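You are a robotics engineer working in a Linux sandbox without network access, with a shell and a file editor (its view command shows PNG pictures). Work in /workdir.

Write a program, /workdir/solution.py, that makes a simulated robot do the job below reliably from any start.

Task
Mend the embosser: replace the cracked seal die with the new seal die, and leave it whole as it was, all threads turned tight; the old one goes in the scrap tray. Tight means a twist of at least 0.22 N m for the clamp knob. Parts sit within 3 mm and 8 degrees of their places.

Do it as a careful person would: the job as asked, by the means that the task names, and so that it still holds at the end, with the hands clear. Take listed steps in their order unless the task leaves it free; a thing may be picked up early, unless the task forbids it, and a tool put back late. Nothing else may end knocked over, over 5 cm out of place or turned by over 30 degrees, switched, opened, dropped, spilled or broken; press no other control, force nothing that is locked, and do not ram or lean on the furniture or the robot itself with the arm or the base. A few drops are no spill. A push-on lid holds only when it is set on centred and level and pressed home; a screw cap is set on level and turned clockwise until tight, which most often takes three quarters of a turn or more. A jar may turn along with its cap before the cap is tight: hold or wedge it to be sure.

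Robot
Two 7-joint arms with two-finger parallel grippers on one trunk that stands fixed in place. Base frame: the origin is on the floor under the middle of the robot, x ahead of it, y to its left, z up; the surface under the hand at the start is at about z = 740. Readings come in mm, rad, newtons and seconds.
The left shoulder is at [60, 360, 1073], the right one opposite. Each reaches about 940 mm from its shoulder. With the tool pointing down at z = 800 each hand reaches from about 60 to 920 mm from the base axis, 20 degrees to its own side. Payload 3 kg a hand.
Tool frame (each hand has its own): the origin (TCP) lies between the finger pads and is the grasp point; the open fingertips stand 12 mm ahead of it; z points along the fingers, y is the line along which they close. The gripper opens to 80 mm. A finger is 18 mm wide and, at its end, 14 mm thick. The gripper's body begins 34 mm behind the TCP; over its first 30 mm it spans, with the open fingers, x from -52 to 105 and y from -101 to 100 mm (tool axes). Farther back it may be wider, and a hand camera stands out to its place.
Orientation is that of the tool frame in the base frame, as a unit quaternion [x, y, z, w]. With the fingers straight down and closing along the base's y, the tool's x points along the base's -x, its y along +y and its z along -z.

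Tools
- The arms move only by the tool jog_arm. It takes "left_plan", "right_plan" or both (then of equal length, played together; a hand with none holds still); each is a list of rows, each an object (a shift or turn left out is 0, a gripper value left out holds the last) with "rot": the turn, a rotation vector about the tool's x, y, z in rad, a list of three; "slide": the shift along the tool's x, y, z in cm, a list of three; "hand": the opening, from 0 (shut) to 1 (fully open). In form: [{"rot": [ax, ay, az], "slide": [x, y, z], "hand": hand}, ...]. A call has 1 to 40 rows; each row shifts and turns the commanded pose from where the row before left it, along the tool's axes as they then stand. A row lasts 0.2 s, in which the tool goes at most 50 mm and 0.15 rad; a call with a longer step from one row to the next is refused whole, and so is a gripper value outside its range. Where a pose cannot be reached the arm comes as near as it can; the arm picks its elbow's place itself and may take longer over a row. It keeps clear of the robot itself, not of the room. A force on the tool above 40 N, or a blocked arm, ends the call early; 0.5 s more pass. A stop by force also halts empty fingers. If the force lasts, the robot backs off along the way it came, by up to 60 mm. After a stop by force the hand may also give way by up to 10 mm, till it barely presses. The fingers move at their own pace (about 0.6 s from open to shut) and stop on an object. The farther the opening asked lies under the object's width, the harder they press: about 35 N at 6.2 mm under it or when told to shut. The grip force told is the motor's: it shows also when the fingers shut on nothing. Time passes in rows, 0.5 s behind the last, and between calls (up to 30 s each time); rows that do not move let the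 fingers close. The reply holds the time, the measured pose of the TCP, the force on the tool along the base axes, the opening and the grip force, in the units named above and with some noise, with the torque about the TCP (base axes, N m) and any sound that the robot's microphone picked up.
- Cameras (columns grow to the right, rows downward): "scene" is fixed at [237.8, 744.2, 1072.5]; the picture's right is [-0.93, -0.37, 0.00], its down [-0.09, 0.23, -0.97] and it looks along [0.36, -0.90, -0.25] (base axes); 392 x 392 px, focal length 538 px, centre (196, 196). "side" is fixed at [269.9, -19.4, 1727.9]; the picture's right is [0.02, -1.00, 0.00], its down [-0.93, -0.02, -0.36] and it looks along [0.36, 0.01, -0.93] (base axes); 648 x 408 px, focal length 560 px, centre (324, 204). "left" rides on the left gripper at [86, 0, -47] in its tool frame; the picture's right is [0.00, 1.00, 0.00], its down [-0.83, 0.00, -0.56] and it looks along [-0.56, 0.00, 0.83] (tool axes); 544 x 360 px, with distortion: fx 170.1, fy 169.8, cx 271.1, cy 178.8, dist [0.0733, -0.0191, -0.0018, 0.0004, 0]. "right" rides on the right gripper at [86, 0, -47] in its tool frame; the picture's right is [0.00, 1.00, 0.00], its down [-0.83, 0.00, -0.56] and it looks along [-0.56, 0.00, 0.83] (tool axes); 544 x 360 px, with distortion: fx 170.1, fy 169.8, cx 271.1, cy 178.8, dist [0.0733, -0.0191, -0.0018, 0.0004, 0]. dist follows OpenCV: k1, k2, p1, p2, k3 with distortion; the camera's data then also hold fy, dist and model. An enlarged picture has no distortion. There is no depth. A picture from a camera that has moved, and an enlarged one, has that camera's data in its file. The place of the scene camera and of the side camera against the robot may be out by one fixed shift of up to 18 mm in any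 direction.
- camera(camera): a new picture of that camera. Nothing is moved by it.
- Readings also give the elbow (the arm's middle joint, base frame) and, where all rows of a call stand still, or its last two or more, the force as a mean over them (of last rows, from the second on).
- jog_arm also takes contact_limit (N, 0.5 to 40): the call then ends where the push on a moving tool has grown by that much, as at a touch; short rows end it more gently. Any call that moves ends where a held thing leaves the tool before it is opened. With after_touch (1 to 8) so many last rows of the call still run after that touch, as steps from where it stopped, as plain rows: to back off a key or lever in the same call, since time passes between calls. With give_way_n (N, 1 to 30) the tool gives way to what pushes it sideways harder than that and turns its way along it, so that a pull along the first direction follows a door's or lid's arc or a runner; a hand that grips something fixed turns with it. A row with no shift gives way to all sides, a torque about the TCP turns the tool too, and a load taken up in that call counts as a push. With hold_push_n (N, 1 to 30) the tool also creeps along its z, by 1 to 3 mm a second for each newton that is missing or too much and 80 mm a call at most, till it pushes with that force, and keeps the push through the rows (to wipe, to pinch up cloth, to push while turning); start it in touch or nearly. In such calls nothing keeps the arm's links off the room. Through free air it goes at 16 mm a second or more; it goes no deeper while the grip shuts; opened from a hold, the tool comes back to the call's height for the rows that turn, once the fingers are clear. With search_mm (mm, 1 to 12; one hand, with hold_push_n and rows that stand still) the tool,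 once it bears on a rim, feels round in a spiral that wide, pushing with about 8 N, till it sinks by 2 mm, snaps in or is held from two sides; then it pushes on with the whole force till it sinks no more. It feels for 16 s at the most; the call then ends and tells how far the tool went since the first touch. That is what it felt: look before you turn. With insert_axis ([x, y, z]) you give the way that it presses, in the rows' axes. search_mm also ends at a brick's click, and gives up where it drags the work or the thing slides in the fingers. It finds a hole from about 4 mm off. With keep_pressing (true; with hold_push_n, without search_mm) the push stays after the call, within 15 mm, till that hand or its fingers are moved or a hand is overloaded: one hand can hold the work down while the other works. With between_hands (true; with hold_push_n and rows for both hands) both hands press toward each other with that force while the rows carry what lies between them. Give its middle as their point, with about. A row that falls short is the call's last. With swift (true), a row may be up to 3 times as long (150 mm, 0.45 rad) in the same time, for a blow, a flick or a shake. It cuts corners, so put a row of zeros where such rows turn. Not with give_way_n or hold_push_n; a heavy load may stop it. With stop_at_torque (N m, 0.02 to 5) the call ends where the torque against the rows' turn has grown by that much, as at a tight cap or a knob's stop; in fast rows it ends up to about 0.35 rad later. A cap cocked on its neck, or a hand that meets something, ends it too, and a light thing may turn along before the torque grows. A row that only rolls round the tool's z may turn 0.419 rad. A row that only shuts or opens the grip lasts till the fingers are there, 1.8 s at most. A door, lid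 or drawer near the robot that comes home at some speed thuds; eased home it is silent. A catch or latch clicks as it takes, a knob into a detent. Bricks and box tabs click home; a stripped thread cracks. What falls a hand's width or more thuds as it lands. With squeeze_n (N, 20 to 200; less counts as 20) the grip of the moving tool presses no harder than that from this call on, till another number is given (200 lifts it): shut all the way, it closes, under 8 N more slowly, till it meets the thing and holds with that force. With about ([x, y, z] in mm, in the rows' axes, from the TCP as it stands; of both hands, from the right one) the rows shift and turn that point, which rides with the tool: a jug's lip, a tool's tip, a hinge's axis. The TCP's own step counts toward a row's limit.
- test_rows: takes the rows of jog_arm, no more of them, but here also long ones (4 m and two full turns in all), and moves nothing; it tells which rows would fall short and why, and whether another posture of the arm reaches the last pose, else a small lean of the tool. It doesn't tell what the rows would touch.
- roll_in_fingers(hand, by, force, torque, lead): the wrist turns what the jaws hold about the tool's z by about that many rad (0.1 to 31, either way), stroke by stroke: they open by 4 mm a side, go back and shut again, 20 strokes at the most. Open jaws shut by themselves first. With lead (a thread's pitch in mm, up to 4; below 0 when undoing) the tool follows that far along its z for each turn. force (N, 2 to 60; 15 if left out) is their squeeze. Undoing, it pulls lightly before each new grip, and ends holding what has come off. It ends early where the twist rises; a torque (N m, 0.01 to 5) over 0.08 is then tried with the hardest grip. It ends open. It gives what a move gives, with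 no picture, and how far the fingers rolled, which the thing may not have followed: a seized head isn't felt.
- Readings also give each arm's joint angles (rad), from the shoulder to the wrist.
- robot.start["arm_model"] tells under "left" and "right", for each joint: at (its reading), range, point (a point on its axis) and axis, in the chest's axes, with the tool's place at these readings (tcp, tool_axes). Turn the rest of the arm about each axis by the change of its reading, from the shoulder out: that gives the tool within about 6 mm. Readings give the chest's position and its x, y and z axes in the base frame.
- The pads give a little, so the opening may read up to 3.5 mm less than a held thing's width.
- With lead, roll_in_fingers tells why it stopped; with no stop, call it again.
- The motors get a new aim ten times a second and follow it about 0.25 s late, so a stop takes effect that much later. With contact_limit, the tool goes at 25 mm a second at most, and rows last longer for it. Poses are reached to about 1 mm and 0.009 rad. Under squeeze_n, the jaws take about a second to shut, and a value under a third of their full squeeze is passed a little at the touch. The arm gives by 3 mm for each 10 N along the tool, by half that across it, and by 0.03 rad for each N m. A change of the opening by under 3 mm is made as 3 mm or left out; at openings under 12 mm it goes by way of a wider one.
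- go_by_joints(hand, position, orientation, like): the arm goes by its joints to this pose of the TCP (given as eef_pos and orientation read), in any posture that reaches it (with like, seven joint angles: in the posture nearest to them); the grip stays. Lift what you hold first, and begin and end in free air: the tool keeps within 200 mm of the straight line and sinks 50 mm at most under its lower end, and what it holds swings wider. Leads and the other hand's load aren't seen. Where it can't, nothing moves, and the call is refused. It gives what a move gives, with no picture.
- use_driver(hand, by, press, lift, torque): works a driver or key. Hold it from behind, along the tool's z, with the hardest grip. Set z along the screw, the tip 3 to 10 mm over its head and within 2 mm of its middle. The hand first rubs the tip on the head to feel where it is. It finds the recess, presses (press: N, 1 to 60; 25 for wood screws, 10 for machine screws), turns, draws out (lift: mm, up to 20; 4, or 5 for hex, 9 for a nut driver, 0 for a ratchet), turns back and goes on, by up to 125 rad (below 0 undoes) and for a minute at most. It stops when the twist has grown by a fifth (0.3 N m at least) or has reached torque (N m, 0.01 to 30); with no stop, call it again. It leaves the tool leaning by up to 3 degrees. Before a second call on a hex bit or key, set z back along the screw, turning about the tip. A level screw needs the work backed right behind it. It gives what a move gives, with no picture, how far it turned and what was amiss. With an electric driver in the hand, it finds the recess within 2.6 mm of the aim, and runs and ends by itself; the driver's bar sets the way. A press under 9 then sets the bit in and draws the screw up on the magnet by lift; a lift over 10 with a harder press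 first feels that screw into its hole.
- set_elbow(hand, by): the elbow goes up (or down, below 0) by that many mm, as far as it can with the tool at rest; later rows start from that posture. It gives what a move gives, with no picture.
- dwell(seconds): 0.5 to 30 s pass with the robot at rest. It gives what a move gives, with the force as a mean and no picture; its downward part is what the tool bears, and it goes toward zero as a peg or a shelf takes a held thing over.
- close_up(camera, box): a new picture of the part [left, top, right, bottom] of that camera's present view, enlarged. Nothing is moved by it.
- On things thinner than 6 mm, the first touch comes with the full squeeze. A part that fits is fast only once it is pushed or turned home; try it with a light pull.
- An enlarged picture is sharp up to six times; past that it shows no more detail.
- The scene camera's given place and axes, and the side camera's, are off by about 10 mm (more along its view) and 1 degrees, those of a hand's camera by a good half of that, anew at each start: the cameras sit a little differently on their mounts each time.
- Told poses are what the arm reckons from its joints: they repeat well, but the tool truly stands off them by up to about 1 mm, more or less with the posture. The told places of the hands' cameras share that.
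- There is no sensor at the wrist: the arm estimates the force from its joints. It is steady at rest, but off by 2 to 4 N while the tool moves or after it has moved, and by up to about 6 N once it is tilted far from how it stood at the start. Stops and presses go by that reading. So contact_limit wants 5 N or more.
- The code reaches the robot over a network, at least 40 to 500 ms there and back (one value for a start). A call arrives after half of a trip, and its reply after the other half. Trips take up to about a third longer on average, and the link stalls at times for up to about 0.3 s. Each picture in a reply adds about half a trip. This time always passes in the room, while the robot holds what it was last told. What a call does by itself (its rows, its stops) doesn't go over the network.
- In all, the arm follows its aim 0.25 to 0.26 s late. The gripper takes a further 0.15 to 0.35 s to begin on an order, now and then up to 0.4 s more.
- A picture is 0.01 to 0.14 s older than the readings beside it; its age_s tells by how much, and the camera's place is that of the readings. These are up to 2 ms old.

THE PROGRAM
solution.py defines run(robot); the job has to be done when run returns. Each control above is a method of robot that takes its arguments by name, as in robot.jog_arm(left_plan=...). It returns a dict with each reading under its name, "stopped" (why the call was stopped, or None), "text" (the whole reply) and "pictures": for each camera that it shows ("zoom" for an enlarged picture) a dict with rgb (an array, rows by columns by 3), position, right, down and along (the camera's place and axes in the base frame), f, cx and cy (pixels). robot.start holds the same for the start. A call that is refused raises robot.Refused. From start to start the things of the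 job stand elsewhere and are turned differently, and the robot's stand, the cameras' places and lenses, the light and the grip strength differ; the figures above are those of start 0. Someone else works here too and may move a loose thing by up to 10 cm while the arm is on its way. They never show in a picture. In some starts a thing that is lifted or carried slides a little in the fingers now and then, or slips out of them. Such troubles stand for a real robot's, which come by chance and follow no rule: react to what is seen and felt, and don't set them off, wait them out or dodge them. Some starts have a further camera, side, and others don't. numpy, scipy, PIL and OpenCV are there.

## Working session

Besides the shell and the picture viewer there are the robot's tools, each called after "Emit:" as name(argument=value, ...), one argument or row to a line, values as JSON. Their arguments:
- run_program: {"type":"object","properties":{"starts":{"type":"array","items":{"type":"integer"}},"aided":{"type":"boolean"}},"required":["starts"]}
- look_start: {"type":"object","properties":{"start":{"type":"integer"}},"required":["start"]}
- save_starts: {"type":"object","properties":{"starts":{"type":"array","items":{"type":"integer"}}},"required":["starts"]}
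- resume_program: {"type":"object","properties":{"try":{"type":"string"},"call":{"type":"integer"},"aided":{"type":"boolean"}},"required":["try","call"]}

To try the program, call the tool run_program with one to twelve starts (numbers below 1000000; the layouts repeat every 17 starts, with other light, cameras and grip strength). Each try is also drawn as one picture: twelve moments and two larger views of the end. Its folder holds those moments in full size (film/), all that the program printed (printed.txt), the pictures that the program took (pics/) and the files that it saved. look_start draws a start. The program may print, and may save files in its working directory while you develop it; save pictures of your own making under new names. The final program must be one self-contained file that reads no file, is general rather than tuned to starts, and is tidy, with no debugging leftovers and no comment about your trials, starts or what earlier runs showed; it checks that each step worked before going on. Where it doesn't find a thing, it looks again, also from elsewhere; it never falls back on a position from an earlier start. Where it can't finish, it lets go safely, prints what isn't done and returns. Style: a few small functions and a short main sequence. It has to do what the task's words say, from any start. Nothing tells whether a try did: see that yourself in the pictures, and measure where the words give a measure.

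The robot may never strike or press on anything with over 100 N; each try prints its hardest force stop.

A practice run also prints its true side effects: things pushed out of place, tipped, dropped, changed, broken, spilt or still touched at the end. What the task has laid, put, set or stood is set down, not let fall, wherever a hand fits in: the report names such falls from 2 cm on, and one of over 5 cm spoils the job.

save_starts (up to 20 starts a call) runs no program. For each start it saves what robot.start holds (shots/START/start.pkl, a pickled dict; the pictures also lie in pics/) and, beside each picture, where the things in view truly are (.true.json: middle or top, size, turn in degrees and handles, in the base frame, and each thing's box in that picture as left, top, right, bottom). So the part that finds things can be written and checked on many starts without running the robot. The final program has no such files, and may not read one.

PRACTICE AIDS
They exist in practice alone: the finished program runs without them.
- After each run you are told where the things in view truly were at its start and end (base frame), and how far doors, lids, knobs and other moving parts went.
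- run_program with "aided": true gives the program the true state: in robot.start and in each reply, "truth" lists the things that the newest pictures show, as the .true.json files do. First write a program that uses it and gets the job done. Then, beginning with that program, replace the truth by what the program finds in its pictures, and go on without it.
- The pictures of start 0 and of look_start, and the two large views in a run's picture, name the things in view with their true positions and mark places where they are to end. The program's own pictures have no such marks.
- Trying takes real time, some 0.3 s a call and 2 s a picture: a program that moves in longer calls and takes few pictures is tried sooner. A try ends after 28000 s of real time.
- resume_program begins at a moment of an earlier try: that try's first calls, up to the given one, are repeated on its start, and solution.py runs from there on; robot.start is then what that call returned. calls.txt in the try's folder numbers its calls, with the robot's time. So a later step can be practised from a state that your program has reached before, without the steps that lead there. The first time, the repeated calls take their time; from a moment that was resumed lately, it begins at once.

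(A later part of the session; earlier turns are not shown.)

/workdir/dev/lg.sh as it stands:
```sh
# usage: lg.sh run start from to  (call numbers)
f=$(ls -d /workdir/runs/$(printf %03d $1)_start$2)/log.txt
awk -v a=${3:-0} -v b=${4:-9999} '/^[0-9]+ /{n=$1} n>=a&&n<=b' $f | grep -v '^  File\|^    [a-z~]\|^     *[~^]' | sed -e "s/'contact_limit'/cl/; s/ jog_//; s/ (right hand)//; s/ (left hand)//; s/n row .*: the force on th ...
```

```bash
cd /workdir && for s in 11 15 16; do echo == $s; n=$(grep -n "slipped" runs/021_start$s/log.txt | head -1 | cut -d: -f1); sed -n "$((n-12)),$((n+12))p" runs/021_start$s/log.txt | cut -c1-330; done
```

```text
== 11
   route head table -> table right grasp yaw 180 tilt 0 goal [ 500. -100.  740.] -0 0.1s
31 jog_ t233 r 1  [590.0, 19.5, 816.2] yaw 22 F [1.1, -0.4, -1.6] Mz -0.07 op 39.2 0.1 q 0.5 0.7 0.1 0.3  
32 jog_ t234 r 2  [590.3, 19.0, 890.1] yaw 22 F [0.8, -1.3, 0.6] Mz -0.1 op 39.2 0.0 q 0.5 0.5 0.1 0.3  
33 jog_ t238 r 20  [736.7, -100.7, 891.2] yaw 180 F [0.4, -0.5, -1.2] Mz 0.03 op 39.2 0.1 q -0.0 0.8 0.5 -2.5  
34 jog_ t239 r 1  [736.6, -101.4, 881.9] yaw 179 F [1.2, 0.7, 2.0] Mz 0.04 op 39.2 0.1 q -0.0 0.8 0.5 -2.5  
35 jog_ t240 r 3  [736.8, -101.0, 843.7] yaw 180 F [1.1, 0.2, 1.5] Mz -0.22 op 39.2 0.1 q -0.0 0.9 0.5 -2.5  
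36 jog_ t242 r 6 {'contact_limit': 7} [737.5, -100.8, 822.3] yaw 180 F [1.4, -0.5, 0.4] Mz -0.15 op 39.2 0.0 q 0.0 0.9 0.5 -2.5  
37 jog_ t243 r 1  [737.3, -101.0, 821.9] yaw 180 F [0.5, -0.7, 0.3] Mz -0.12 op 28.1 41.5 q 0.0 0.9 0.5 -2.5  
38 jog_ t246 r 13  [737.6, -100.4, 896.8] yaw 180 F [0.8, -0.7, -3.7] Mz -0.01 op 28.1 40.7 q -0.0 0.8 0.5 -2.5  
   route head table -> table right grasp yaw -180 tilt 0 goal [ 500. -100.  740.] -0 0.1s
39 jog_ t247 r 1  [737.9, -100.4, 900.0] yaw 180 F [0.8, -1.2, -5.2] Mz 0.01 op 28.1 41.0 q -0.0 0.8 0.5 -2.5  
40 jog_ t249 r 10  [631.2, -101.5, 899.9] yaw 180 F [0.7, 0.4, 0.7] Mz -0.13 op 0.0 31.0 q -0.1 0.5 0.6 -2.5 stopped in row 5 (right hand): the held thing left the tool ['heard: click']
>>> Trying again: the head slipped out of the fingers
41 jog_ t250 r 1  [631.3, -101.4, 899.7] yaw 180 F [0.2, 0.0, 0.6] Mz -0.09 op 38.9 0.1 q -0.1 0.5 0.6 -2.5  
42 jog_ t251 r 4  [631.3, -101.6, 940.4] yaw 180 F [0.2, -0.2, 0.1] Mz -0.12 op 38.9 0.0 q -0.2 0.5 0.6 -2.5  
   route head table -> table right grasp yaw 180 tilt 0 goal [ 500. -100.  740.] -0 0.1s
43 jog_ t252 r 1  [598.7, -101.6, 920.0] yaw 180 F [2.0, 0.2, 0.7] Mz 0.0 op 38.9 0.0 q -0.2 0.4 0.6 -2.5  
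44 camera right < locate pick
   spot head False [0.64]  0.2s
45 jog_ t254 r 4  [599.1, -100.7, 1050.5] yaw 180 F [1.1, 0.2, -0.5] Mz -0.07 op 38.9 0.0 q -0.2 0.2 0.7 -2.6  
46 jog_ t259 r 24  [598.7, -100.9, 1050.4] yaw -0 F [1.3, 0.3, 0.5] Mz 0.03 op 38.9 0.0 q 0.1 0.3 0.4 0.5  
47 camera right < search locate
   spot head False [0.67]  0.4s
48 jog_ t261 r 1  [598.7, -101.0, 1050.7] yaw 0 F [1.3, 0.8, 0.9] Mz 0.04 op 38.9 0.0 q 0.1 0.3 0.4 0.5  
49 jog_ t263 r 4  [480.9, -198.7, 1049.8] yaw 0 F [0.6, -0.5, 1.6] Mz -0.01 op 38.9 0.1 q -0.0 -0.2 0.3 0.3  
== 15
   route head embosser -> embosser right grasp yaw 180 tilt 0 goal [630. -50. 780.] 0 0.0s
104 jog_ t388 r 1  [556.4, -218.3, 921.0] yaw 2 F [-1.1, 0.7, 0.5] Mz 0.23 op 38.9 0.0 q -0.3 0.2 0.6 0.3  
105 jog_ t394 r 23  [536.8, -218.6, 843.1] yaw -180 F [-0.5, -1.4, 2.5] Mz 0.07 op 38.9 0.0 q -0.7 0.5 0.9 -2.4  
106 close_up right < measure g
   measure True [0.9] head at [ 530.5 -219.3  740. ] ypr [-0. -0.  0.] ERR [0.5 0.7 0. ] -0.0 tilt 0 0.1s
107 jog_ t396 r 3  [536.7, -220.0, 803.4] yaw 180 F [-0.1, 0.1, 1.5] Mz 0.09 op 38.9 0.0 q -0.6 0.6 0.8 -2.3  
108 jog_ t399 r 6 {'contact_limit': 7} [536.4, -219.4, 781.9] yaw -180 F [-0.1, 0.0, 0.9] Mz 0.12 op 38.9 0.0 q -0.5 0.6 0.7 -2.2  
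109 jog_ t400 r 1  [536.7, -219.5, 782.1] yaw 180 F [0.2, 0.6, 0.9] Mz 0.13 op 28.1 34.0 q -0.5 0.6 0.7 -2.2  
110 jog_ t402 r 4  [536.8, -219.4, 802.5] yaw 180 F [-0.5, -0.8, -4.0] Mz 0.07 op 28.1 34.0 q -0.6 0.6 0.8 -2.3  
   route head embosser -> embosser right grasp yaw -180 tilt 0 goal [630. -50. 780.] 0 0.0s
111 jog_ t404 r 3  [536.3, -219.9, 859.0] yaw 180 F [0.0, 0.3, -3.6] Mz 0.1 op 28.1 34.2 q -0.7 0.4 1.0 -2.4  
112 jog_ t406 r 9  [611.9, -90.4, 894.6] yaw 180 F [-2.0, -1.7, 1.0] Mz 0.18 op 0.0 26.7 q -0.4 0.6 0.9 -2.3 stopped in row 7 (right hand): the held thing left the tool ['heard: thud']
>>> Trying again: the head slipped out of the fingers
113 jog_ t408 r 1  [612.0, -90.2, 894.7] yaw 180 F [-1.8, -1.6, 1.6] Mz 0.2 op 38.9 0.1 q -0.4 0.6 0.9 -2.3  
114 jog_ t410 r 4  [611.7, -89.9, 934.8] yaw 180 F [0.0, -0.2, -1.1] Mz 0.12 op 38.9 0.0 q -0.4 0.6 0.9 -2.3  
>>> Trying again: the head cannot be reached
115 jog_ t411 r 1  [611.8, -90.0, 934.5] yaw 180 F [0.0, -0.2, -1.2] Mz 0.1 op 38.9 0.1 q -0.4 0.6 0.9 -2.3  
116 jog_ t413 r 4  [611.8, -90.2, 974.6] yaw 180 F [-0.9, 0.1, 0.4] Mz 0.08 op 38.9 0.0 q -0.4 0.5 1.0 -2.4  
>>> Trying again: the head cannot be reached
117 jog_ t414 r 1  [611.7, -90.1, 974.5] yaw 180 F [-1.2, 0.1, 0.6] Mz 0.06 op 38.9 0.1 q -0.4 0.5 1.0 -2.4  
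118 jog_ t416 r 4  [611.4, -89.9, 1014.3] yaw 180 F [0.8, -0.5, 0.3] Mz 0.12 op 38.9 0.1 q -0.5 0.4 1.0 -2.4  
>>> Trying again: the head cannot be reached
119 jog_ t417 r 1  [611.4, -89.9, 1014.3] yaw 180 F [0.8, -0.6, 0.3] Mz 0.13 op 38.9 0.1 q -0.5 0.4 1.0 -2.4  
120 jog_ t419 r 4  [611.1, -89.9, 1054.3] yaw 180 F [-0.3, 0.3, 0.4] Mz -0.1 op 38.9 0.0 q -0.5 0.4 1.1 -2.4  
>>> Trying again: the head cannot be reached
== 16
   spot head True [0.83] head at [ 561.1 -220.1  740. ] ypr [0. 0. 0.] ERR [ 0.1 -0.1  0. ] 0.0 tilt 0 0.1s
104 close_up right < measure g
   measure True [0.96, 0.96, 0.96] head at [ 560.5 -219.8  740. ] ypr [-0.  0. -0.] ERR [-0.5  0.2 -0. ] -0.0 tilt 0 0.1s
   route head embosser -> embosser right grasp yaw 180 tilt 0 goal [629.  50. 780.] 0 0.0s
105 jog_ t352 r 1  [586.7, -220.0, 920.7] yaw -0 F [1.4, 0.9, 1.1] Mz -0.07 op 39.0 0.0 q -0.3 0.2 0.6 0.4  
106 jog_ t357 r 23  [566.7, -220.1, 842.7] yaw -180 F [-0.6, 2.1, -0.1] Mz 0.05 op 39.0 0.0 q -0.7 0.6 1.0 -2.3  
107 close_up right < measure g
   measure True [0.87] head at [ 560.7 -219.8  740. ] ypr [-0. -0.  0.] ERR [-0.3  0.2  0. ] -0.0 tilt 0 0.1s
108 jog_ t359 r 3  [566.0, -220.1, 803.4] yaw 180 F [0.9, 0.6, 1.2] Mz -0.09 op 39.0 0.1 q -0.6 0.7 0.9 -2.3  
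109 jog_ t361 r 6 {'contact_limit': 7} [567.0, -219.1, 782.4] yaw 180 F [-0.6, -1.5, 0.8] Mz 0.11 op 39.0 0.0 q -0.6 0.7 0.8 -2.2  
110 jog_ t362 r 1  [567.1, -219.3, 782.0] yaw -180 F [-0.6, -1.3, 0.1] Mz 0.15 op 28.0 44.1 q -0.6 0.7 0.8 -2.2  
111 jog_ t363 r 4  [566.8, -219.3, 802.0] yaw 180 F [-0.6, 1.2, -1.3] Mz -0.06 op 0.0 34.0 q -0.6 0.7 0.8 -2.3 stopped in row 4 (right hand): the held thing left the tool 
>>> Trying again: the head slipped out of the fingers
112 jog_ t365 r 1  [566.8, -219.2, 802.0] yaw 180 F [-0.4, 1.1, -1.3] Mz -0.06 op 39.0 0.1 q -0.6 0.7 0.8 -2.3  
113 jog_ t366 r 4  [566.6, -219.8, 841.4] yaw -180 F [-0.6, -0.3, -1.6] Mz -0.1 op 39.0 0.1 q -0.7 0.6 1.0 -2.3  
   route head embosser -> embosser right grasp yaw 180 tilt 0 goal [629.  50. 780.] 0 0.0s
114 jog_ t368 r 3  [534.5, -219.6, 921.3] yaw 180 F [-0.6, 0.7, -0.7] Mz -0.23 op 39.0 0.1 q -1.1 0.4 1.3 -2.5  
115 camera right < locate pick
   spot head True [0.79] head at [ 563.9 -219.1  740. ] ypr [0. 0. 0.] ERR [-0.1 -0.1  0. ] 0.0 tilt 0 0.2s
116 close_up right < measure g
   measure True [0.81, 0.81, 0.8] head at [ 563.7 -219.1  740. ] ypr [ 0.3 -0.   0. ] ERR [-0.3 -0.1  0. ] 0.3 tilt 0 0.1s
   route head embosser -> embosser right grasp yaw 180 tilt 0 goal [629.  50. 780.] 0 0.0s
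117 jog_ t370 r 1  [534.8, -219.2, 921.6] yaw 180 F [-1.1, 0.7, -0.7] Mz -0.13 op 39.0 0.0 q -1.1 0.4 1.3 -2.5  
118 jog_ t371 r 3  [569.4, -219.5, 841.9] yaw -180 F [0.1, 2.1, 0.1] Mz 0.1 op 39.0 0.0 q -0.7 0.6 0.9 -2.3  
119 close_up right < measure g
```

View /workdir/runs/021_start11/film.png

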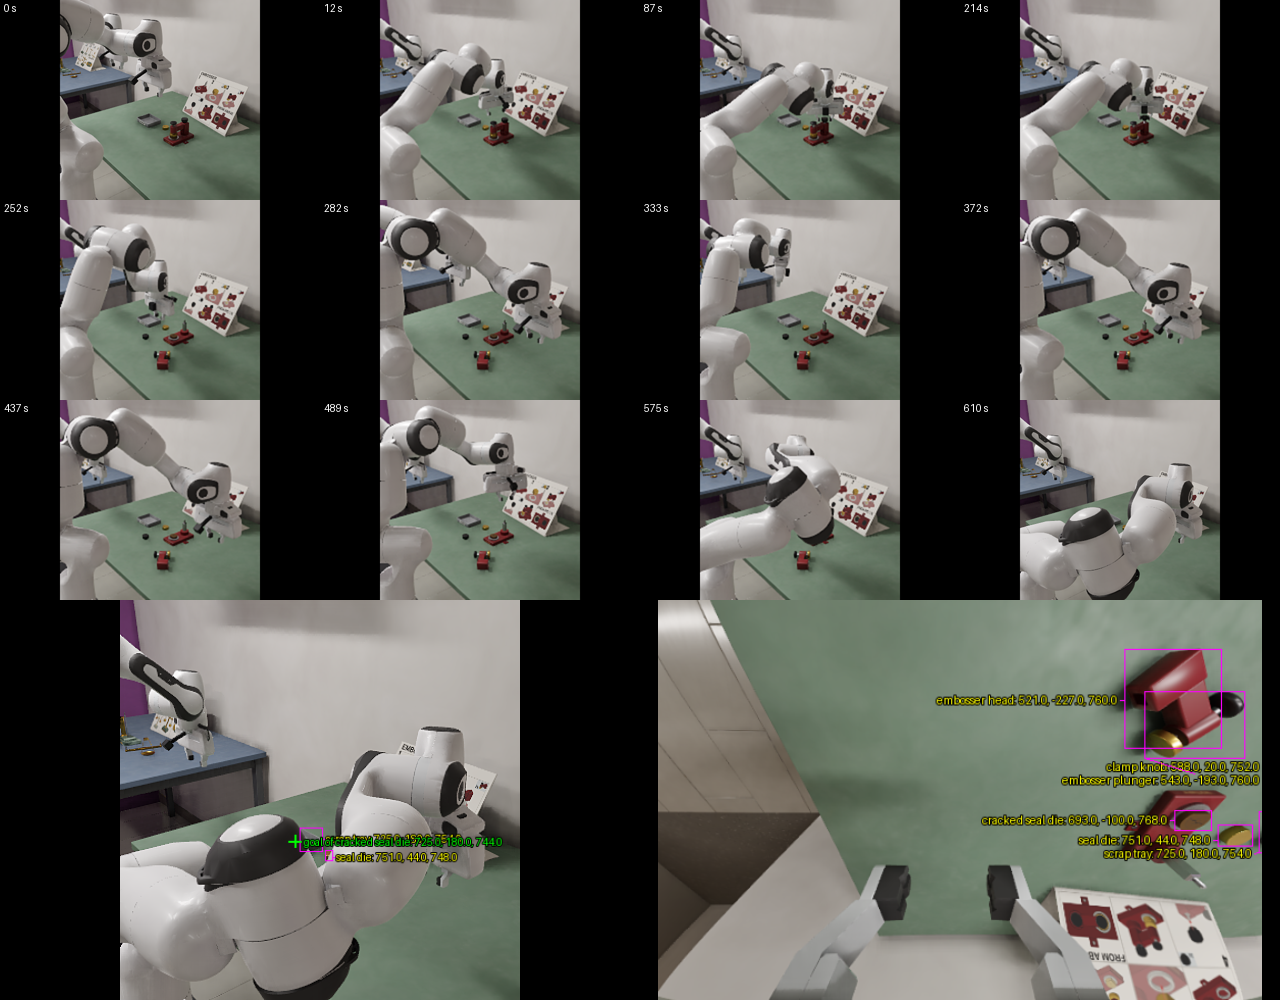

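```bash
cd /workdir && grep -h "seated" runs/021_start*/log.txt | grep -v "<" | cut -c1-200; echo; grep -h "roll.*'by': 31" runs/021_start*/log.txt | sed 's/{.*}//' | cut -c1-220; grep -h "set_" runs/021_start*/log.txt | wc -l;  grep -c "set_" runs/021_start*/log.txt
```

```text
   seated True [0.8, 0.77] new die at [ 540.9 -149.8  760. ] ypr [-0.2 -0.8  0. ] ERR [0.4 0.2 0. ] -0.2 tilt 0 off [1.   0.01]
   seated True [0.88, 0.88] head at [ 579.8 -150.   779. ] ypr [-0.2 -0.9  0.4] ERR [-0.2 -0.  -1. ] -0.2 tilt 1 off [1.   0.02]
   seated True [0.89, 0.85, 0.89, 0.9, 0.79, 0.89] knob at [ 619.2 -150.2  831.2] ypr [ 9.8  0.  -0.1] ERR [-0.8 -0.2  1.2] -1.2 tilt 0 off [1.4  0.17]
   seated True [0.76, 0.72] new die at [641.2 -50.4 760.3] ypr [-2.  -0.7  0.1] ERR [ 0.7 -0.5  0.3] 0.0 tilt 0 off [1.07 0.03]
   seated True [0.87, 0.85] head at [680.  -49.9 778.7] ypr [-0.2 -1.   0.1] ERR [-0.   0.1 -1.3] -0.2 tilt 1 off [1.33 0.02]
   seated True [0.73, 0.72, 0.72, 0.75, 0.76, 0.75] knob at [720.6 -51.6 831.7] ypr [-12.1   0.1   0.2] ERR [ 0.6 -1.6  1.7] -1.1 tilt 0 off [2.21 0.21]
   seated True [0.77, 0.74] new die at [5.914e+02 4.000e-01 7.602e+02] ypr [-0.4 -1.  -0.3] ERR [0.9 0.4 0.2] -0.4 tilt 0 off [1.37 0.02]
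   seated True [0.87, 0.87] head at [6.314e+02 2.000e-01 7.798e+02] ypr [-0.6 -1.1  0.2] ERR [ 1.4  0.2 -0.2] -0.6 tilt 1 off [1.13 0.02]
   seated False [0.75, 0.73, 0.75, 0.76, 0.73, 0.7] knob at [670.1  -2.1 832.8] ypr [-12.4   0.3   0.3] ERR [ 0.1 -2.1  2.8] 3.6 tilt 0 off [3.4  0.21]
   seated True [0.9, 0.89, 0.9, 0.9, 0.91, 0.85] knob at [ 6.694e+02 -2.000e-01  8.313e+02] ypr [-11.7   0.1  -0.1] ERR [-0.6 -0.2  1.3] -0.7 tilt 0 off [1.57 0.2 ]
   seated True [0.76, 0.78] new die at [589.1 -50.2 761.1] ypr [-0.4 -0.4  0. ] ERR [-0.4  0.8  1.1] -0.4 tilt 0 off [1.37 0.01]
   seated True [0.81, 0.8] new die at [591.   49.9 760.4] ypr [-0.9 -1.1  0.1] ERR [ 0.5 -0.1  0.4] 0.1 tilt 0 off [0.86 0.02]
   seated True [0.91, 0.87] head at [629.3  49.7 779. ] ypr [ 0.2 -0.7  0.1] ERR [-0.7 -0.3 -1. ] 0.2 tilt 1 off [1.02 0.01]
   seated True [0.72, 0.73, 0.73, 0.72, 0.72, 0.73] knob at [669.7  48.7 830.8] ypr [-14.6   0.1   0.2] ERR [-0.3 -1.3  0.8] 0.4 tilt 0 off [1.28 0.26]
   seated True [0.77, 0.77] new die at [690.9  -0.  760.3] ypr [-1.4 -1.   0.1] ERR [ 0.4 -0.1  0.3] 0.6 tilt 0 off [0.65 0.03]
   seated True [0.82, 0.83] head at [ 7.311e+02 -3.000e-01  7.798e+02] ypr [-0.1 -1.2  0.2] ERR [ 1.1 -0.3 -0.2] -0.1 tilt 1 off [0.73 0.02]
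   seated True [0.73, 0.75, 0.42, 0.6, 0.75, 0.53] knob at [770.2   0.  830.7] ypr [-12.1  -0.   -0.2] ERR [0.2 0.  0.7] -0.1 tilt 0 off [0.76 0.21]
   seated True [0.76, 0.82] new die at [ 6.408e+02 -2.000e-01  7.605e+02] ypr [ 1.8 -1.  -0.1] ERR [ 1.3 -1.1  0.5] -0.2 tilt 0 off [0.73 0.04]
   seated True [0.89, 0.85] head at [6.803e+02 1.000e-01 7.790e+02] ypr [-0.5 -1.1  0.1] ERR [ 0.3  0.1 -1. ] -0.5 tilt 1 off [1.08 0.02]
   seated True [0.7, 0.71, 0.64, 0.72, 0.71, 0.58] knob at [720.2  -1.6 831.3] ypr [-10.1   0.2  -0. ] ERR [ 0.2 -1.6  1.3] 0.9 tilt 0 off [1.78 0.18]
   seated True [0.75, 0.74] new die at [640.8 -48.1 760.9] ypr [-0.5 -0.9  0.2] ERR [1.3 1.9 0.9] 1.5 tilt 0 off [1.35 0.02]
   seated True [0.88, 0.84] head at [680.2 -48.7 779. ] ypr [ 0.4 -0.8  0.3] ERR [ 0.2  1.3 -1. ] 0.4 tilt 1 off [1.18 0.01]
   seated True [0.69, 0.7, 0.69, 0.7, 0.73, 0.68] knob at [721.1 -51.9 831.9] ypr [-12.9   0.2   0.2] ERR [ 1.1 -1.9  1.9] -0.9 tilt 0 off [2.57 0.22]

131 roll t436 r   [620.2, -149.8, 853.7] yaw -116 F [0.2, -1.5, 1.8] Mz 0.08 op 53.8 0.1 q 1.0 0.6 -0.6 2.1  ['fingers rolled: 16.93', 'strokes: 6']
132 roll t504 r   [620.4, -150.5, 850.7] yaw -116 F [-1.4, -2.1, -0.1] Mz 0.0 op 53.8 0.0 q 1.0 0.6 -0.6 2.1  ['fingers rolled: 15.708', 'strokes: 6']
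133 roll t550 r   [619.9, -150.0, 849.1] yaw 33 F [0.7, -2.2, -0.2] Mz 0.07 op 53.8 0.0 q 0.4 0.5 -0.0 -0.2 the twist at the wrist rose to the torque asked for ['fingers rolled: 4.992', 'strokes: 4']
138 roll t456 r   [720.1, -49.5, 853.7] yaw -88 F [-0.8, 0.5, 1.0] Mz 0.19 op 53.9 0.0 q 0.6 0.8 -0.2 1.9  ['fingers rolled: 17.628', 'strokes: 7']
139 roll t524 r   [719.4, -48.8, 851.2] yaw -89 F [0.3, -0.2, 1.3] Mz 0.18 op 53.9 0.0 q 0.6 0.8 -0.2 1.9  ['fingers rolled: 15.708', 'strokes: 6']
140 roll t568 r   [720.3, -50.1, 849.9] yaw 102 F [-2.5, -0.3, 1.5] Mz 0.1 op 53.9 0.1 q 0.2 0.9 0.3 -1.2 the twist at the wrist rose to the torque asked for ['fingers rolled: 4.084', 'strokes: 4']
139 roll t460 r   [670.3, -0.8, 849.8] yaw -89 F [1.5, 0.1, -1.5] Mz 0.02 op 54.0 0.0 q 0.7 0.8 -0.2 2.0  ['fingers rolled: 17.628', 'strokes: 7']
140 roll t527 r   [671.1, 0.6, 846.3] yaw -89 F [-0.7, -0.5, 1.2] Mz 0.01 op 54.0 0.0 q 0.7 0.8 -0.2 2.0  ['fingers rolled: 15.708', 'strokes: 6']
141 roll t572 r   [670.3, 0.4, 845.8] yaw 95 F [-1.3, -1.1, 1.4] Mz 0.14 op 53.5 0.1 q 0.3 0.8 0.4 -0.9 the twist at the wrist rose to the torque asked for ['fingers rolled: 4.538', 'strokes: 4']
161 roll t858 r   [670.2, 0.3, 852.5] yaw -88 F [-2.5, -1.1, 0.0] Mz -0.06 op 53.0 0.0 q 0.7 0.8 -0.2 2.0  ['fingers rolled: 20.769', 'strokes: 7']
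162 roll t922 r   [670.5, -0.5, 848.5] yaw -88 F [-0.9, -1.6, 0.6] Mz -0.05 op 54.0 0.2 q 0.7 0.8 -0.2 2.0  ['fingers rolled: 15.708', 'strokes: 6']
163 roll t947 r   [671.3, 0.2, 848.2] yaw 13 F [-0.9, -2.1, 1.0] Mz 0.0 op 54.2 0.1 q 0.5 0.8 0.1 0.4 the twist at the wrist rose to the torque asked for ['fingers rolled: 1.117', 'strokes: 3']
164 roll t504 r   [670.0, 49.5, 852.2] yaw -78 F [0.6, -0.6, -2.3] Mz -0.11 op 53.9 0.0 q 0.7 0.8 -0.1 1.9  ['fingers rolled: 17.453', 'strokes: 7']
165 roll t571 r   [670.0, 49.2, 848.3] yaw -79 F [-0.2, 1.1, -1.0] Mz 0.15 op 53.0 0.1 q 0.7 0.9 -0.2 1.9  ['fingers rolled: 15.708', 'strokes: 6']
166 roll t616 r   [669.9, 48.4, 846.3] yaw 96 F [0.2, 0.7, -1.7] Mz -0.27 op 54.4 0.0 q 0.3 0.9 0.3 -0.9 the twist at the wrist rose to the torque asked for ['fingers rolled: 4.538', 'strokes: 4']
141 roll t449 l   [771.2, -1.0, 854.8] yaw 131 F [0.5, -0.3, -0.7] Mz 0.04 op 53.8 0.1 q 0.3 1.2 0.5 -3.4  ['fingers rolled: 20.071', 'strokes: 7']
142 roll t515 l   [771.2, -0.4, 853.5] yaw 130 F [-0.2, -0.4, -0.3] Mz -0.11 op 53.8 0.0 q 0.2 1.2 0.5 -3.4  ['fingers rolled: 15.708', 'strokes: 6']
143 roll t547 l   [769.6, 0.2, 852.6] yaw -79 F [0.3, 0.2, -1.5] Mz -0.23 op 53.8 0.1 q 0.4 1.1 0.1 -0.9 the twist at the wrist rose to the torque asked for ['fingers rolled: 1.868', 'strokes: 3']
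140 roll t446 r   [720.2, -0.3, 852.7] yaw -79 F [1.1, 2.5, -0.3] Mz -0.23 op 53.9 0.0 q 0.6 0.9 -0.2 1.8  ['fingers rolled: 17.453', 'strokes: 7']
141 roll t512 r   [720.7, 0.6, 849.4] yaw -80 F [-0.4, 2.2, -2.4] Mz -0.09 op 54.1 0.1 q 0.6 0.9 -0.2 1.8  ['fingers rolled: 15.708', 'strokes: 6']
142 roll t557 r   [720.0, -0.1, 848.4] yaw 100 F [2.8, 2.6, -0.5] Mz -0.22 op 53.4 0.0 q 0.3 0.9 0.3 -1.1 the twist at the wrist rose to the torque asked for ['fingers rolled: 4.555', 'strokes: 4']
143 roll t464 r   [720.5, -50.8, 854.4] yaw -88 F [2.2, 1.5, -2.0] Mz 0.0 op 53.8 0.0 q 0.6 0.8 -0.2 1.9  ['fingers rolled: 17.628', 'strokes: 7']
144 roll t528 r   [720.5, -50.4, 852.6] yaw -89 F [1.3, 0.6, -2.3] Mz -0.03 op 53.8 0.0 q 0.6 0.8 -0.2 1.9  ['fingers rolled: 15.708', 'strokes: 6']
145 roll t571 r   [720.6, -51.3, 851.4] yaw 99 F [1.7, -0.3, -1.4] Mz -0.06 op 54.1 0.0 q 0.2 0.9 0.4 -1.1 the twist at the wrist rose to the torque asked for ['fingers rolled: 4.102', 'strokes: 4']
6
runs/021_start11/log.txt:6
runs/021_start12/log.txt:0
runs/021_start13/log.txt:0
runs/021_start14/log.txt:0
runs/021_start15/log.txt:0
runs/021_start16/log.txt:0
runs/021_start2/log.txt:0
runs/021_start3/log.txt:0
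runs/021_start5/log.txt:0
```

```bash
cd /workdir && grep -h -A1 "   load" runs/021_start*/log.txt | grep -v "^--" | paste - - | sed -e 's/ at \[[^]]*\]//g; s/  */ /g; s/load \[\([^]]*\)\]/\1|/' | awk -F'|' '{n=split($1,a,", "); m=0; for(i=1;i<=n;i++) if(a[i]+0>m) m=a[i]+0; print m, $2}' | cut -c1-200; bash dev/lg.sh 21 11 100 300 200 | grep -n "set_\|>>>" | head -20
```

```text
1  EXPECT knob ypr [-0.6 0.1 -0. ] ERR [ 1.5 -1. -2.3] -0.6 tilt 1 	 FIT knob ypr [-0.2 -0.1 -0.1] ERR [ 1.3 -1.1 0.4] -0.2 tilt 1
0.99  EXPECT knob ypr [-0.6 -0.4 -0. ] ERR [ 1.1 -0.4 -0.5] 0.4 tilt 0 	 FIT knob ypr [-1.2 -0.3 0.1] ERR [ 0.2 -0. 0. ] -0.2 tilt 0
0.85  EXPECT head ypr [ 0.1 0.1 -0.2] ERR [0.2 0.5 0.1] 0.1 tilt 1 	 FIT head ypr [-0.1 -0.5 -0.1] ERR [ 0.7 -0.4 -0.3] -0.1 tilt 1
0.93  EXPECT old die ypr [ 1.502e+02 1.000e-01 -3.000e-01] ERR [-0.3 0.2 0.5] 0.2 tilt 0 	 FIT old die ypr [149.3 0.4 -0.3] ERR [ 0.1 -0.1 0.1] -0.7 tilt 0
1  EXPECT new die ypr [-0.2 0.5 -0.1] ERR [-0.3 -0.4 -0.4] -0.2 tilt 0 	 FIT new die ypr [0.3 0.3 0. ] ERR [-1. 0.4 -0.1] 0.3 tilt 0
0.73  EXPECT head ypr [ 0.1 -0.4 0.2] ERR [ 0.4 -0.3 0.2] 0.1 tilt 0 	 FIT head ypr [-0.1 -0.2 0.4] ERR [-0.3 -0.2 0.5] -0.1 tilt 0
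0.99  EXPECT knob ypr [67.4 0. -0. ] ERR [ 0.3 -0.5 0.3] -0.6 tilt 0 	 FIT knob ypr [67.7 0. -0. ] ERR [-0.2 0.2 -0.3] -0.3 tilt 0
0.72  EXPECT knob ypr [-0.2 -0.2 0. ] ERR [ 0.4 0.1 -0.6] -0.2 tilt 0 	 FIT knob ypr [ 0.4 -0.2 -0. ] ERR [ 0.1 0.1 -0.2] 0.4 tilt 0
0.87  EXPECT head ypr [-0.1 0.1 0.1] ERR [0.3 0.7 0.9] -0.1 tilt 1 	 FIT head ypr [-0. -0.6 0.1] ERR [ 0.1 -0.6 0.3] -0.0 tilt 1
0.81  EXPECT old die ypr [-1.501e+02 -0.000e+00 1.000e-01] ERR [ 0. -0.2 0.6] -0.1 tilt 0 	 FIT old die ypr [-148.2 0. 0.2] ERR [0.6 0.5 0.9] 1.8 tilt 0
1  EXPECT new die ypr [-0.3 -0.2 -0. ] ERR [-0.3 -0.3 0. ] -0.3 tilt 0 	 FIT new die ypr [ 0.8 -0.4 -0. ] ERR [-0.9 -0.2 0.1] 0.8 tilt 0
0.72  EXPECT head ypr [-0.3 0.2 0.1] ERR [0.4 0.1 0.3] -0.3 tilt 0 	 FIT head ypr [-0.6 0.3 0.2] ERR [ 0.1 -0.1 -0.3] -0.6 tilt 0
0.73  EXPECT knob ypr [ 0.2 -0.1 0. ] ERR [ 0.2 -0.7 0.5] 0.2 tilt 0 	 FIT knob ypr [ 0.2 -0.1 0.1] ERR [ 0.2 -0.2 0.3] 0.2 tilt 0
1  EXPECT knob ypr [-0.4 0.2 -0. ] ERR [ 1.2 -0.2 -0.7] -0.4 tilt 1 	 FIT knob ypr [-0.9 0.3 -0.2] ERR [ 1.1 -0.4 0.3] -0.9 tilt 1
0.93  EXPECT head ypr [-0.2 -0.1 0.1] ERR [ 0.9 -0.3 0.6] -0.2 tilt 1 	 FIT head ypr [-0.5 -0.9 0.1] ERR [ 1.1 -0.4 -0. ] -0.5 tilt 1
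0.74  EXPECT old die ypr [-1.499e+02 1.000e-01 2.000e-01] ERR [ 0.6 -0.4 -0. ] 0.1 tilt 0 	 FIT old die ypr [-1.503e+02 2.000e-01 1.000e-01] ERR [ 0.7 -0.3 0.1] -0.3 tilt 0
0.98  EXPECT new die ypr [-0. 0.1 0. ] ERR [ 0.2 -0.4 0.5] 1.0 tilt 0 	 FIT new die ypr [-0.1 0.2 0.3] ERR [-0.6 0.4 1.1] 0.9 tilt 0
0.81  EXPECT head ypr [-0.3 -0.1 -0. ] ERR [ 0.4 -0.3 0.2] -0.3 tilt 0 	 FIT head ypr [-1.1 -0.2 0. ] ERR [ 0.2 0.1 -0.2] -1.1 tilt 0
0.94  EXPECT knob ypr [-0.2 -0. 0. ] ERR [0.5 0.5 0.4] -0.2 tilt 1 	 FIT knob ypr [ 0.5 -0. 0. ] ERR [ 0.2 -0.5 0.2] 0.5 tilt 1
0.95  EXPECT knob ypr [ 0.1 -0.2 0. ] ERR [ 0.2 -0.7 -0.5] 0.1 tilt 1 	 FIT knob ypr [-0.4 -0.3 0.1] ERR [ 0.4 -0.7 0.3] -0.4 tilt 1
1  EXPECT knob ypr [ 0.1 0. -0. ] ERR [-0.1 0.3 4.4] 0.1 tilt 1 	 FIT knob ypr [-0.1 0. -0. ] ERR [-0.9 0.7 -0.1] -0.1 tilt 1
0.86  EXPECT head ypr [-0.4 0.2 -0.2] ERR [-0.1 0.9 0.8] -0.4 tilt 1 	 FIT head ypr [-0.3 -0.7 -0.1] ERR [0.1 0.5 0. ] -0.3 tilt 1
0.99  EXPECT old die ypr [-30. -0.4 -0.1] ERR [ 0. -0.2 -0.2] -0.0 tilt 0 	 FIT old die ypr [-29.8 -0.5 -0. ] ERR [-0.5 0.3 0. ] 0.2 tilt 0
1  EXPECT new die ypr [ 0.3 -0.3 -0.2] ERR [ 0.5 0.1 -0.2] 0.3 tilt 0 	 FIT new die ypr [-0.1 -0.3 -0.2] ERR [-0.7 0.2 0.2] -0.1 tilt 0
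1  EXPECT knob ypr [ 0.3 -0.2 0.2] ERR [0.1 0.3 0.2] 0.3 tilt 1 	 FIT knob ypr [ 0.5 -0.3 0.2] ERR [-0.2 -0.1 0.1] 0.5 tilt 1
0.85  EXPECT head ypr [ 0.4 -0.1 -0. ] ERR [-0.8 0.4 0.9] 0.4 tilt 1 	 FIT head ypr [ 0.3 -0.8 0.1] ERR [-0.1 -0.5 0.7] 0.3 tilt 1
0.74  EXPECT old die ypr [-150.4 -0. 0. ] ERR [-0.2 -1. 0.2] -0.4 tilt 0 	 FIT old die ypr [-1.5e+02 1.0e-01 -1.0e-01] ERR [0.1 0.3 1.2] -0.0 tilt 0
1  EXPECT new die ypr [ 0.2 -0.2 -0.1] ERR [0.4 0.9 1.2] 0.2 tilt 0 	 FIT new die ypr [ 0.1 -0.3 0.1] ERR [-1.1 0. 1.7] 0.1 tilt 0
0.76  EXPECT head ypr [ 0.2 -0.2 -0.1] ERR [-0.4 -0.9 -0.3] 0.2 tilt 0 	 FIT head ypr [0.4 0.2 0.1] ERR [-0.3 -1. 0.4] 0.4 tilt 0
0.99  EXPECT knob ypr [ 0.1 -0. -0.3] ERR [-0.7 0. 4.2] 0.1 tilt 0 	 FIT knob ypr [ 0.2 0. -0.4] ERR [-0.8 -0.8 0.4] 0.2 tilt 0
1  EXPECT knob ypr [-0.2 0.1 0.4] ERR [ 0.6 -0.1 0.5] -0.2 tilt 0 	 FIT knob ypr [-0.8 0. 0.3] ERR [ 0.5 -0.4 0.4] -0.8 tilt 0
0.73  EXPECT head ypr [ 0.2 0.1 -0.1] ERR [-0.4 0.2 0.7] 0.2 tilt 1 	 FIT head ypr [-0.3 0.9 -0.1] ERR [-0.9 0.1 0.4] -0.3 tilt 1
0.98  EXPECT old die ypr [29.9 0.1 0.2] ERR [-0.4 0.2 0.2] -0.1 tilt 0 	 FIT old die ypr [28.9 -0. 0.1] ERR [-0.1 0.2 0.1] -1.1 tilt 0
1  EXPECT new die ypr [ 0.2 -0.1 0.1] ERR [-0.1 -0.5 -0.1] 0.2 tilt 0 	 FIT new die ypr [ 0.8 -0.2 0.2] ERR [-0.4 -0.4 0.5] 0.8 tilt 0
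0.76  EXPECT head ypr [ 0.1 -0. -0.1] ERR [ 0.3 0.4 -0.5] 0.1 tilt 0 	 FIT head ypr [ 0.1 -0.1 0. ] ERR [-0.6 -0. -0.3] 0.1 tilt 0
0.99  EXPECT knob ypr [-134.8 0. 0.2] ERR [ 1.1 -0. -0.2] 0.2 tilt 0 	 FIT knob ypr [-1.344e+02 1.000e-01 2.000e-01] ERR [ 0.6 0.4 -0.2] 0.6 tilt 0
0.98  EXPECT knob ypr [-0.2 0.2 -0.1] ERR [0.3 0.6 0.5] -0.2 tilt 0 	 FIT knob ypr [-0. 0.1 -0.1] ERR [-0. -0.2 0.5] -0.0 tilt 0
0.81  EXPECT head ypr [0.3 0.1 0.2] ERR [0.4 0.4 0.9] 0.3 tilt 1 	 FIT head ypr [ 0.2 -1. 0.1] ERR [ 0.7 0.2 -0.3] 0.2 tilt 1
0.97  EXPECT old die ypr [30.4 -0.1 0.4] ERR [ 0.6 -0.5 -0.1] 0.4 tilt 0 	 FIT old die ypr [29.5 -0.1 0.2] ERR [-0.1 -0.3 -0.1] -0.5 tilt 0
0.99  EXPECT new die ypr [0.3 0.1 0.1] ERR [ 0.5 0.1 -0.2] -0.7 tilt 0 	 FIT new die ypr [-1. 0.1 -0. ] ERR [ 0.3 -0.5 -0.4] -2.0 tilt 0
0.74  EXPECT head ypr [-0.2 0.1 -0. ] ERR [ 0.6 0.4 -0.1] -0.2 tilt 0 	 FIT head ypr [-0.6 0.2 -0.1] ERR [ 0.5 -0.5 0.2] -0.6 tilt 0
0.87  EXPECT knob ypr [-0. 0.2 -0.2] ERR [-0.3 0.2 0.2] -0.0 tilt 1 	 FIT knob ypr [ 0.1 0.2 -0.1] ERR [ 0.5 -0.2 -0.2] 0.1 tilt 1
0.98  EXPECT knob ypr [-0.1 0. 0.1] ERR [ 1. -0.3 -0.3] -0.1 tilt 1 	 FIT knob ypr [-0.3 -0.1 0.2] ERR [ 1.1 -0.2 -0.4] -0.3 tilt 1
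0.84  EXPECT head ypr [-0.1 -0. 0.2] ERR [-0.1 0.1 0.8] -0.1 tilt 1 	 FIT head ypr [-0.3 -0.2 0.1] ERR [ 0.4 0.1 -0. ] -0.3 tilt 1
0.96  EXPECT old die ypr [30. 0.2 0.1] ERR [ 0.9 1.3 -0.4] 0.0 tilt 0 	 FIT old die ypr [29.4 0. -0.1] ERR [ 0.1 1.9 -0.1] -0.6 tilt 0
0.99  EXPECT new die ypr [0.4 0.2 0.1] ERR [0.6 0.3 0.4] 3.4 tilt 0 	 FIT new die ypr [-2.3 0. 0.1] ERR [-0.3 1.2 1.6] 0.7 tilt 0
0.75  EXPECT head ypr [ 0.1 0.2 -0.2] ERR [0.9 1.7 0.1] 0.1 tilt 0 	 FIT head ypr [0.4 0.5 0.1] ERR [ 0.3 0.7 -0.2] 0.4 tilt 0
1  EXPECT knob ypr [-0.2 -0.1 0. ] ERR [-0.1 0.1 -0.1] -0.2 tilt 0 	 FIT knob ypr [-0.1 -0.1 0.1] ERR [ 0.2 0.3 -0.4] -0.1 tilt 0
35:>>> Trying again: the head could not be measured
151:>>> Trying again: the head could not be measured
199:252 set_ t562 r {'by': 300} [606.1 38.3 1050.6] yaw -22 F [1.5 0.3 1.4] Mz 0.11 op 38.9 0.1 q 2.9 -1.1 -1.6 1.5 ['right OOR: row 1']
201:254 set_ t564 r {'by': 300} [606.0 39.1 1050.5] yaw -23 F [0.0 0.7 2.2] Mz 0.02 op 38.9 0.1 q 2.9 -1.1 -1.6 1.5 ['right OOR: row 1']
202:>>> Trying again: the arm stopped short of its goal
223:270 set_ t583 r {'by': 300} [605.6 39.2 1050.9] yaw -22 F [-1.1 -1.6 0.9] Mz -0.01 op 38.9 0.1 q 2.9 -1.1 -1.6 1.5 ['right OOR: row 1']
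225:272 set_ t584 r {'by': 300} [605.6 39.2 1050.9] yaw -22 F [-1.1 -1.7 1.1] Mz 0.0 op 38.9 0.0 q 2.9 -1.1 -1.6 1.5 ['right OOR: row 1']
226:>>> Trying again: the arm stopped short of its goal
247:288 set_ t603 r {'by': 300} [605.1 37.4 1049.7] yaw -21 F [0.5 -0.3 0.1] Mz -0.04 op 38.9 0.0 q 2.9 -1.1 -1.6 1.5 ['right OOR: row 1']
249:290 set_ t605 r {'by': 300} [605.1 37.3 1049.7] yaw -21 F [0.8 -0.6 -0.1] Mz -0.09 op 38.9 0.1 q 2.9 -1.1 -1.6 1.5 ['right OOR: row 1']
250:>>> Trying again: the arm stopped short of its goal
253:>>> Stopped: the head could not be brought to the table. Not done: head to the table old die to the tray new die to the embosser head to the embosser knob to the embosser
```

```bash
cd /workdir && bash dev/lg.sh 21 11 42 255 200 | grep -v "camera\|close_up\|measure\|route" | sed 's/F \[[^]]*\] Mz [-0-9.]* op [0-9.]* [0-9.]*//' | awk '/^[0-9]+ /{ if ($3=="r" || /set_/) print; next} {print}' | cut -c1-110 | awk 'NR<=45 || NR%3==0' | head -90
```

```text
42 t251 r 4 [631.3 -101.6 940.4] yaw 180  q -0.2 0.5 0.6 -2.5 
43 t252 r 1 [598.7 -101.6 920.0] yaw 180  q -0.2 0.4 0.6 -2.5 
 spot head False [0.64] 0.2s
45 t254 r 4 [599.1 -100.7 1050.5] yaw 180  q -0.2 0.2 0.7 -2.6 
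46 t259 r 24 [598.7 -100.9 1050.4] yaw -0  q 0.1 0.3 0.4 0.5 
 spot head False [0.67] 0.4s
48 t261 r 1 [598.7 -101.0 1050.7] yaw 0  q 0.1 0.3 0.4 0.5 
49 t263 r 4 [480.9 -198.7 1049.8] yaw 0  q -0.0 -0.2 0.3 0.3 
 spot head False [0.66] 0.3s
51 t265 r 1 [480.2 -199.6 1049.9] yaw 0  q -0.0 -0.2 0.3 0.3 
52 t267 r 9 [640.4 -249.8 1050.9] yaw 69  q -0.0 0.2 0.3 -0.9 
 spot head False [0.63] 0.4s
54 t268 r 1 [640.0 -249.7 1050.4] yaw 69  q -0.0 0.2 0.3 -0.9 
55 t272 r 13 [599.7 79.0 1049.7] yaw -34  q 0.4 0.5 0.3 1.3 
 spot head False [0.68] 0.3s
57 t273 r 1 [599.2 79.5 1049.8] yaw -34  q 0.4 0.5 0.3 1.3 
58 t276 r 15 [559.0 -500.3 981.0] yaw 0  q -0.2 0.0 -0.1 -0.3 
 spot head True [0.71] head at [ 518. -219.5 740. ] ypr [-135. 0. 0.] ERR [-3. 7.5 6. ] 169.0 tilt 93 0.4s
64 t287 r 8 [544.5 -219.5 921.1] yaw -0  q 0.1 0.1 0.2 0.3 
 spot head False [0.63] 0.3s
66 t289 r 4 [544.4 -220.2 1049.9] yaw -0  q 0.1 -0.1 0.2 0.3 
67 t291 r 4 [599.9 -99.6 1050.2] yaw -0  q 0.2 0.3 0.2 0.5 
 spot head False [0.67] 0.4s
69 t292 r 1 [600.0 -99.8 1049.7] yaw -0  q 0.2 0.3 0.2 0.5 
70 t293 r 4 [480.6 -200.5 1050.9] yaw -0  q 0.1 -0.2 0.2 0.3 
 spot head False [0.66] 0.3s
72 t294 r 1 [480.6 -200.5 1050.9] yaw -0  q 0.1 -0.2 0.2 0.3 
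73 t297 r 9 [640.5 -248.6 1048.9] yaw 69  q 0.1 0.2 0.1 -0.9 
 spot head False [0.62] 0.5s
75 t298 r 1 [640.4 -248.8 1050.0] yaw 69  q 0.1 0.2 0.1 -0.9 
76 t302 r 13 [599.4 79.0 1051.7] yaw -34  q 0.5 0.5 0.1 1.2 
 spot head False [0.67] 0.4s
78 t303 r 1 [598.9 79.5 1051.2] yaw -34  q 0.5 0.5 0.1 1.2 
79 t306 r 15 [559.1 -500.5 980.2] yaw -0  q -0.0 0.0 -0.2 -0.3 
 spot head True [0.7] head at [ 517.4 -220.1 740. ] ypr [-135. 0. 0.] ERR [-3.6 6.9 6. ] 169.0 tilt 93 0.3s
85 t317 r 8 [543.2 -219.8 921.7] yaw -0  q 0.2 0.1 0.0 0.3 
 spot head False [0.64] 0.3s
87 t319 r 4 [542.8 -221.1 1050.9] yaw -0  q 0.2 -0.1 0.0 0.3 
88 t320 r 4 [600.0 -99.8 1049.1] yaw 0  q 0.3 0.3 0.1 0.4 
 spot head False [0.67] 0.4s
90 t322 r 1 [599.7 -99.6 1049.7] yaw -0  q 0.3 0.3 0.1 0.4 
91 t324 r 4 [481.0 -199.3 1050.7] yaw 0  q 0.3 -0.2 0.1 0.3 
 spot head False [0.66] 0.3s
93 t326 r 1 [480.6 -200.2 1050.8] yaw 0  q 0.3 -0.2 0.1 0.3 
94 t328 r 9 [639.8 -250.2 1049.4] yaw 69  q 0.2 0.2 0.0 -0.9 
97 t333 r 13 [599.9 81.0 1051.2] yaw -34  q 0.6 0.5 0.0 1.2 
100 t338 r 15 [560.1 -501.1 980.4] yaw -0  q 0.1 0.0 -0.3 -0.3 
 spot head False [0.64] 0.3s
 spot head False [0.67] 0.4s
 spot head False [0.66] 0.3s
 spot head False [0.62] 0.5s
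 spot head False [0.67] 0.4s
 spot head True [0.7] head at [ 517.4 -220.1 740. ] ypr [-135. 0. 0.] ERR [-3.6 6.9 6. ] 169.0 tilt 93 0.3s
129 t385 r 8 [543.5 -220.1 921.4] yaw -0  q 0.5 0.1 -0.2 0.3 
132 t388 r 4 [599.5 -98.6 1049.8] yaw 0  q 0.6 0.3 -0.2 0.4 
135 t391 r 4 [479.1 -199.3 1049.7] yaw 0  q 0.6 -0.2 -0.2 0.4 
138 t395 r 9 [640.2 -250.1 1049.8] yaw 69  q 0.5 0.2 -0.3 -1.0 
141 t399 r 13 [598.5 80.2 1049.7] yaw -34  q 0.9 0.5 -0.3 1.1 
144 t405 r 15 [558.6 -499.1 979.0] yaw -0  q 0.3 0.0 -0.6 -0.3 
 spot head False [0.63] 0.3s
 spot head False [0.67] 0.4s
 spot head False [0.67] 0.3s
 spot head False [0.62] 0.4s
 spot head False [0.67] 0.3s
 spot head True [0.71] head at [ 516.5 -218. 740. ] ypr [-135. 0. 0.] ERR [-4.5 9. 6. ] 169.0 tilt 93 0.4s
173 t450 r 4 [543.4 -217.7 1050.1] yaw -0  q 0.8 -0.1 -0.5 0.3 
176 t453 r 1 [600.0 -100.1 1049.9] yaw -0  q 0.8 0.3 -0.5 0.3 
179 t455 r 1 [480.0 -200.0 1050.5] yaw 0  q 0.8 -0.2 -0.5 0.4 
182 t459 r 1 [640.6 -250.9 1050.8] yaw 69  q 0.8 0.2 -0.6 -1.0 
185 t465 r 1 [599.1 80.4 1048.7] yaw -34  q 1.1 0.6 -0.6 1.0 
192 t479 r 8 [543.7 -220.1 919.1] yaw -0  q 0.9 0.1 -0.6 0.2 
195 t482 r 4 [600.0 -98.7 1050.4] yaw 0  q 0.9 0.3 -0.6 0.3 
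198 t485 r 4 [480.6 -200.7 1049.8] yaw -0  q 0.9 -0.2 -0.6 0.4 
201 t489 r 9 [640.2 -249.7 1049.6] yaw 69  q 0.9 0.2 -0.7 -1.0 
204 t493 r 13 [599.6 80.4 1050.4] yaw -34  q 1.1 0.6 -0.7 1.0 
207 t498 r 15 [560.2 -500.8 981.3] yaw 0  q 0.9 0.1 -1.2 -0.4 
216 t510 r 1 [560.6 -500.2 980.5] yaw -0  q 0.9 0.1 -1.1 -0.3 
 spot head False [0.64] 0.3s
 spot head False [0.67] 0.4s
 spot head False [0.67] 0.3s
 spot head False [0.62] 0.5s
 spot head False [0.68] 0.4s
 spot head True [0.7] head at [ 517.5 -219.4 740. ] ypr [-135. 0. 0.] ERR [-3.5 7.6 6. ] 169.0 tilt 93 0.4s
241 t549 r 4 [543.1 -219.9 1050.8] yaw -0  q 1.4 -0.2 -1.1 0.5 
244 t552 r 1 [599.8 -99.7 1050.6] yaw 0  q 1.3 0.4 -1.0 0.2 
247 t555 r 1 [480.1 -199.5 1050.3] yaw 0  q 1.5 -0.4 -1.0 0.6 
250 t558 r 1 [639.9 -250.3 1050.3] yaw 69  q 2.3 -0.5 -1.9 -0.6 
253 t563 r 2 [605.9 39.2 1050.5] yaw -23  q 2.9 -1.1 -1.6 1.5 ['right OOR: row 1 (row 1: joint 1 at its end (1
255 t565 r 1 [606.0 39.1 1050.5] yaw -23  q 2.9 -1.1 -1.6 1.5 
```

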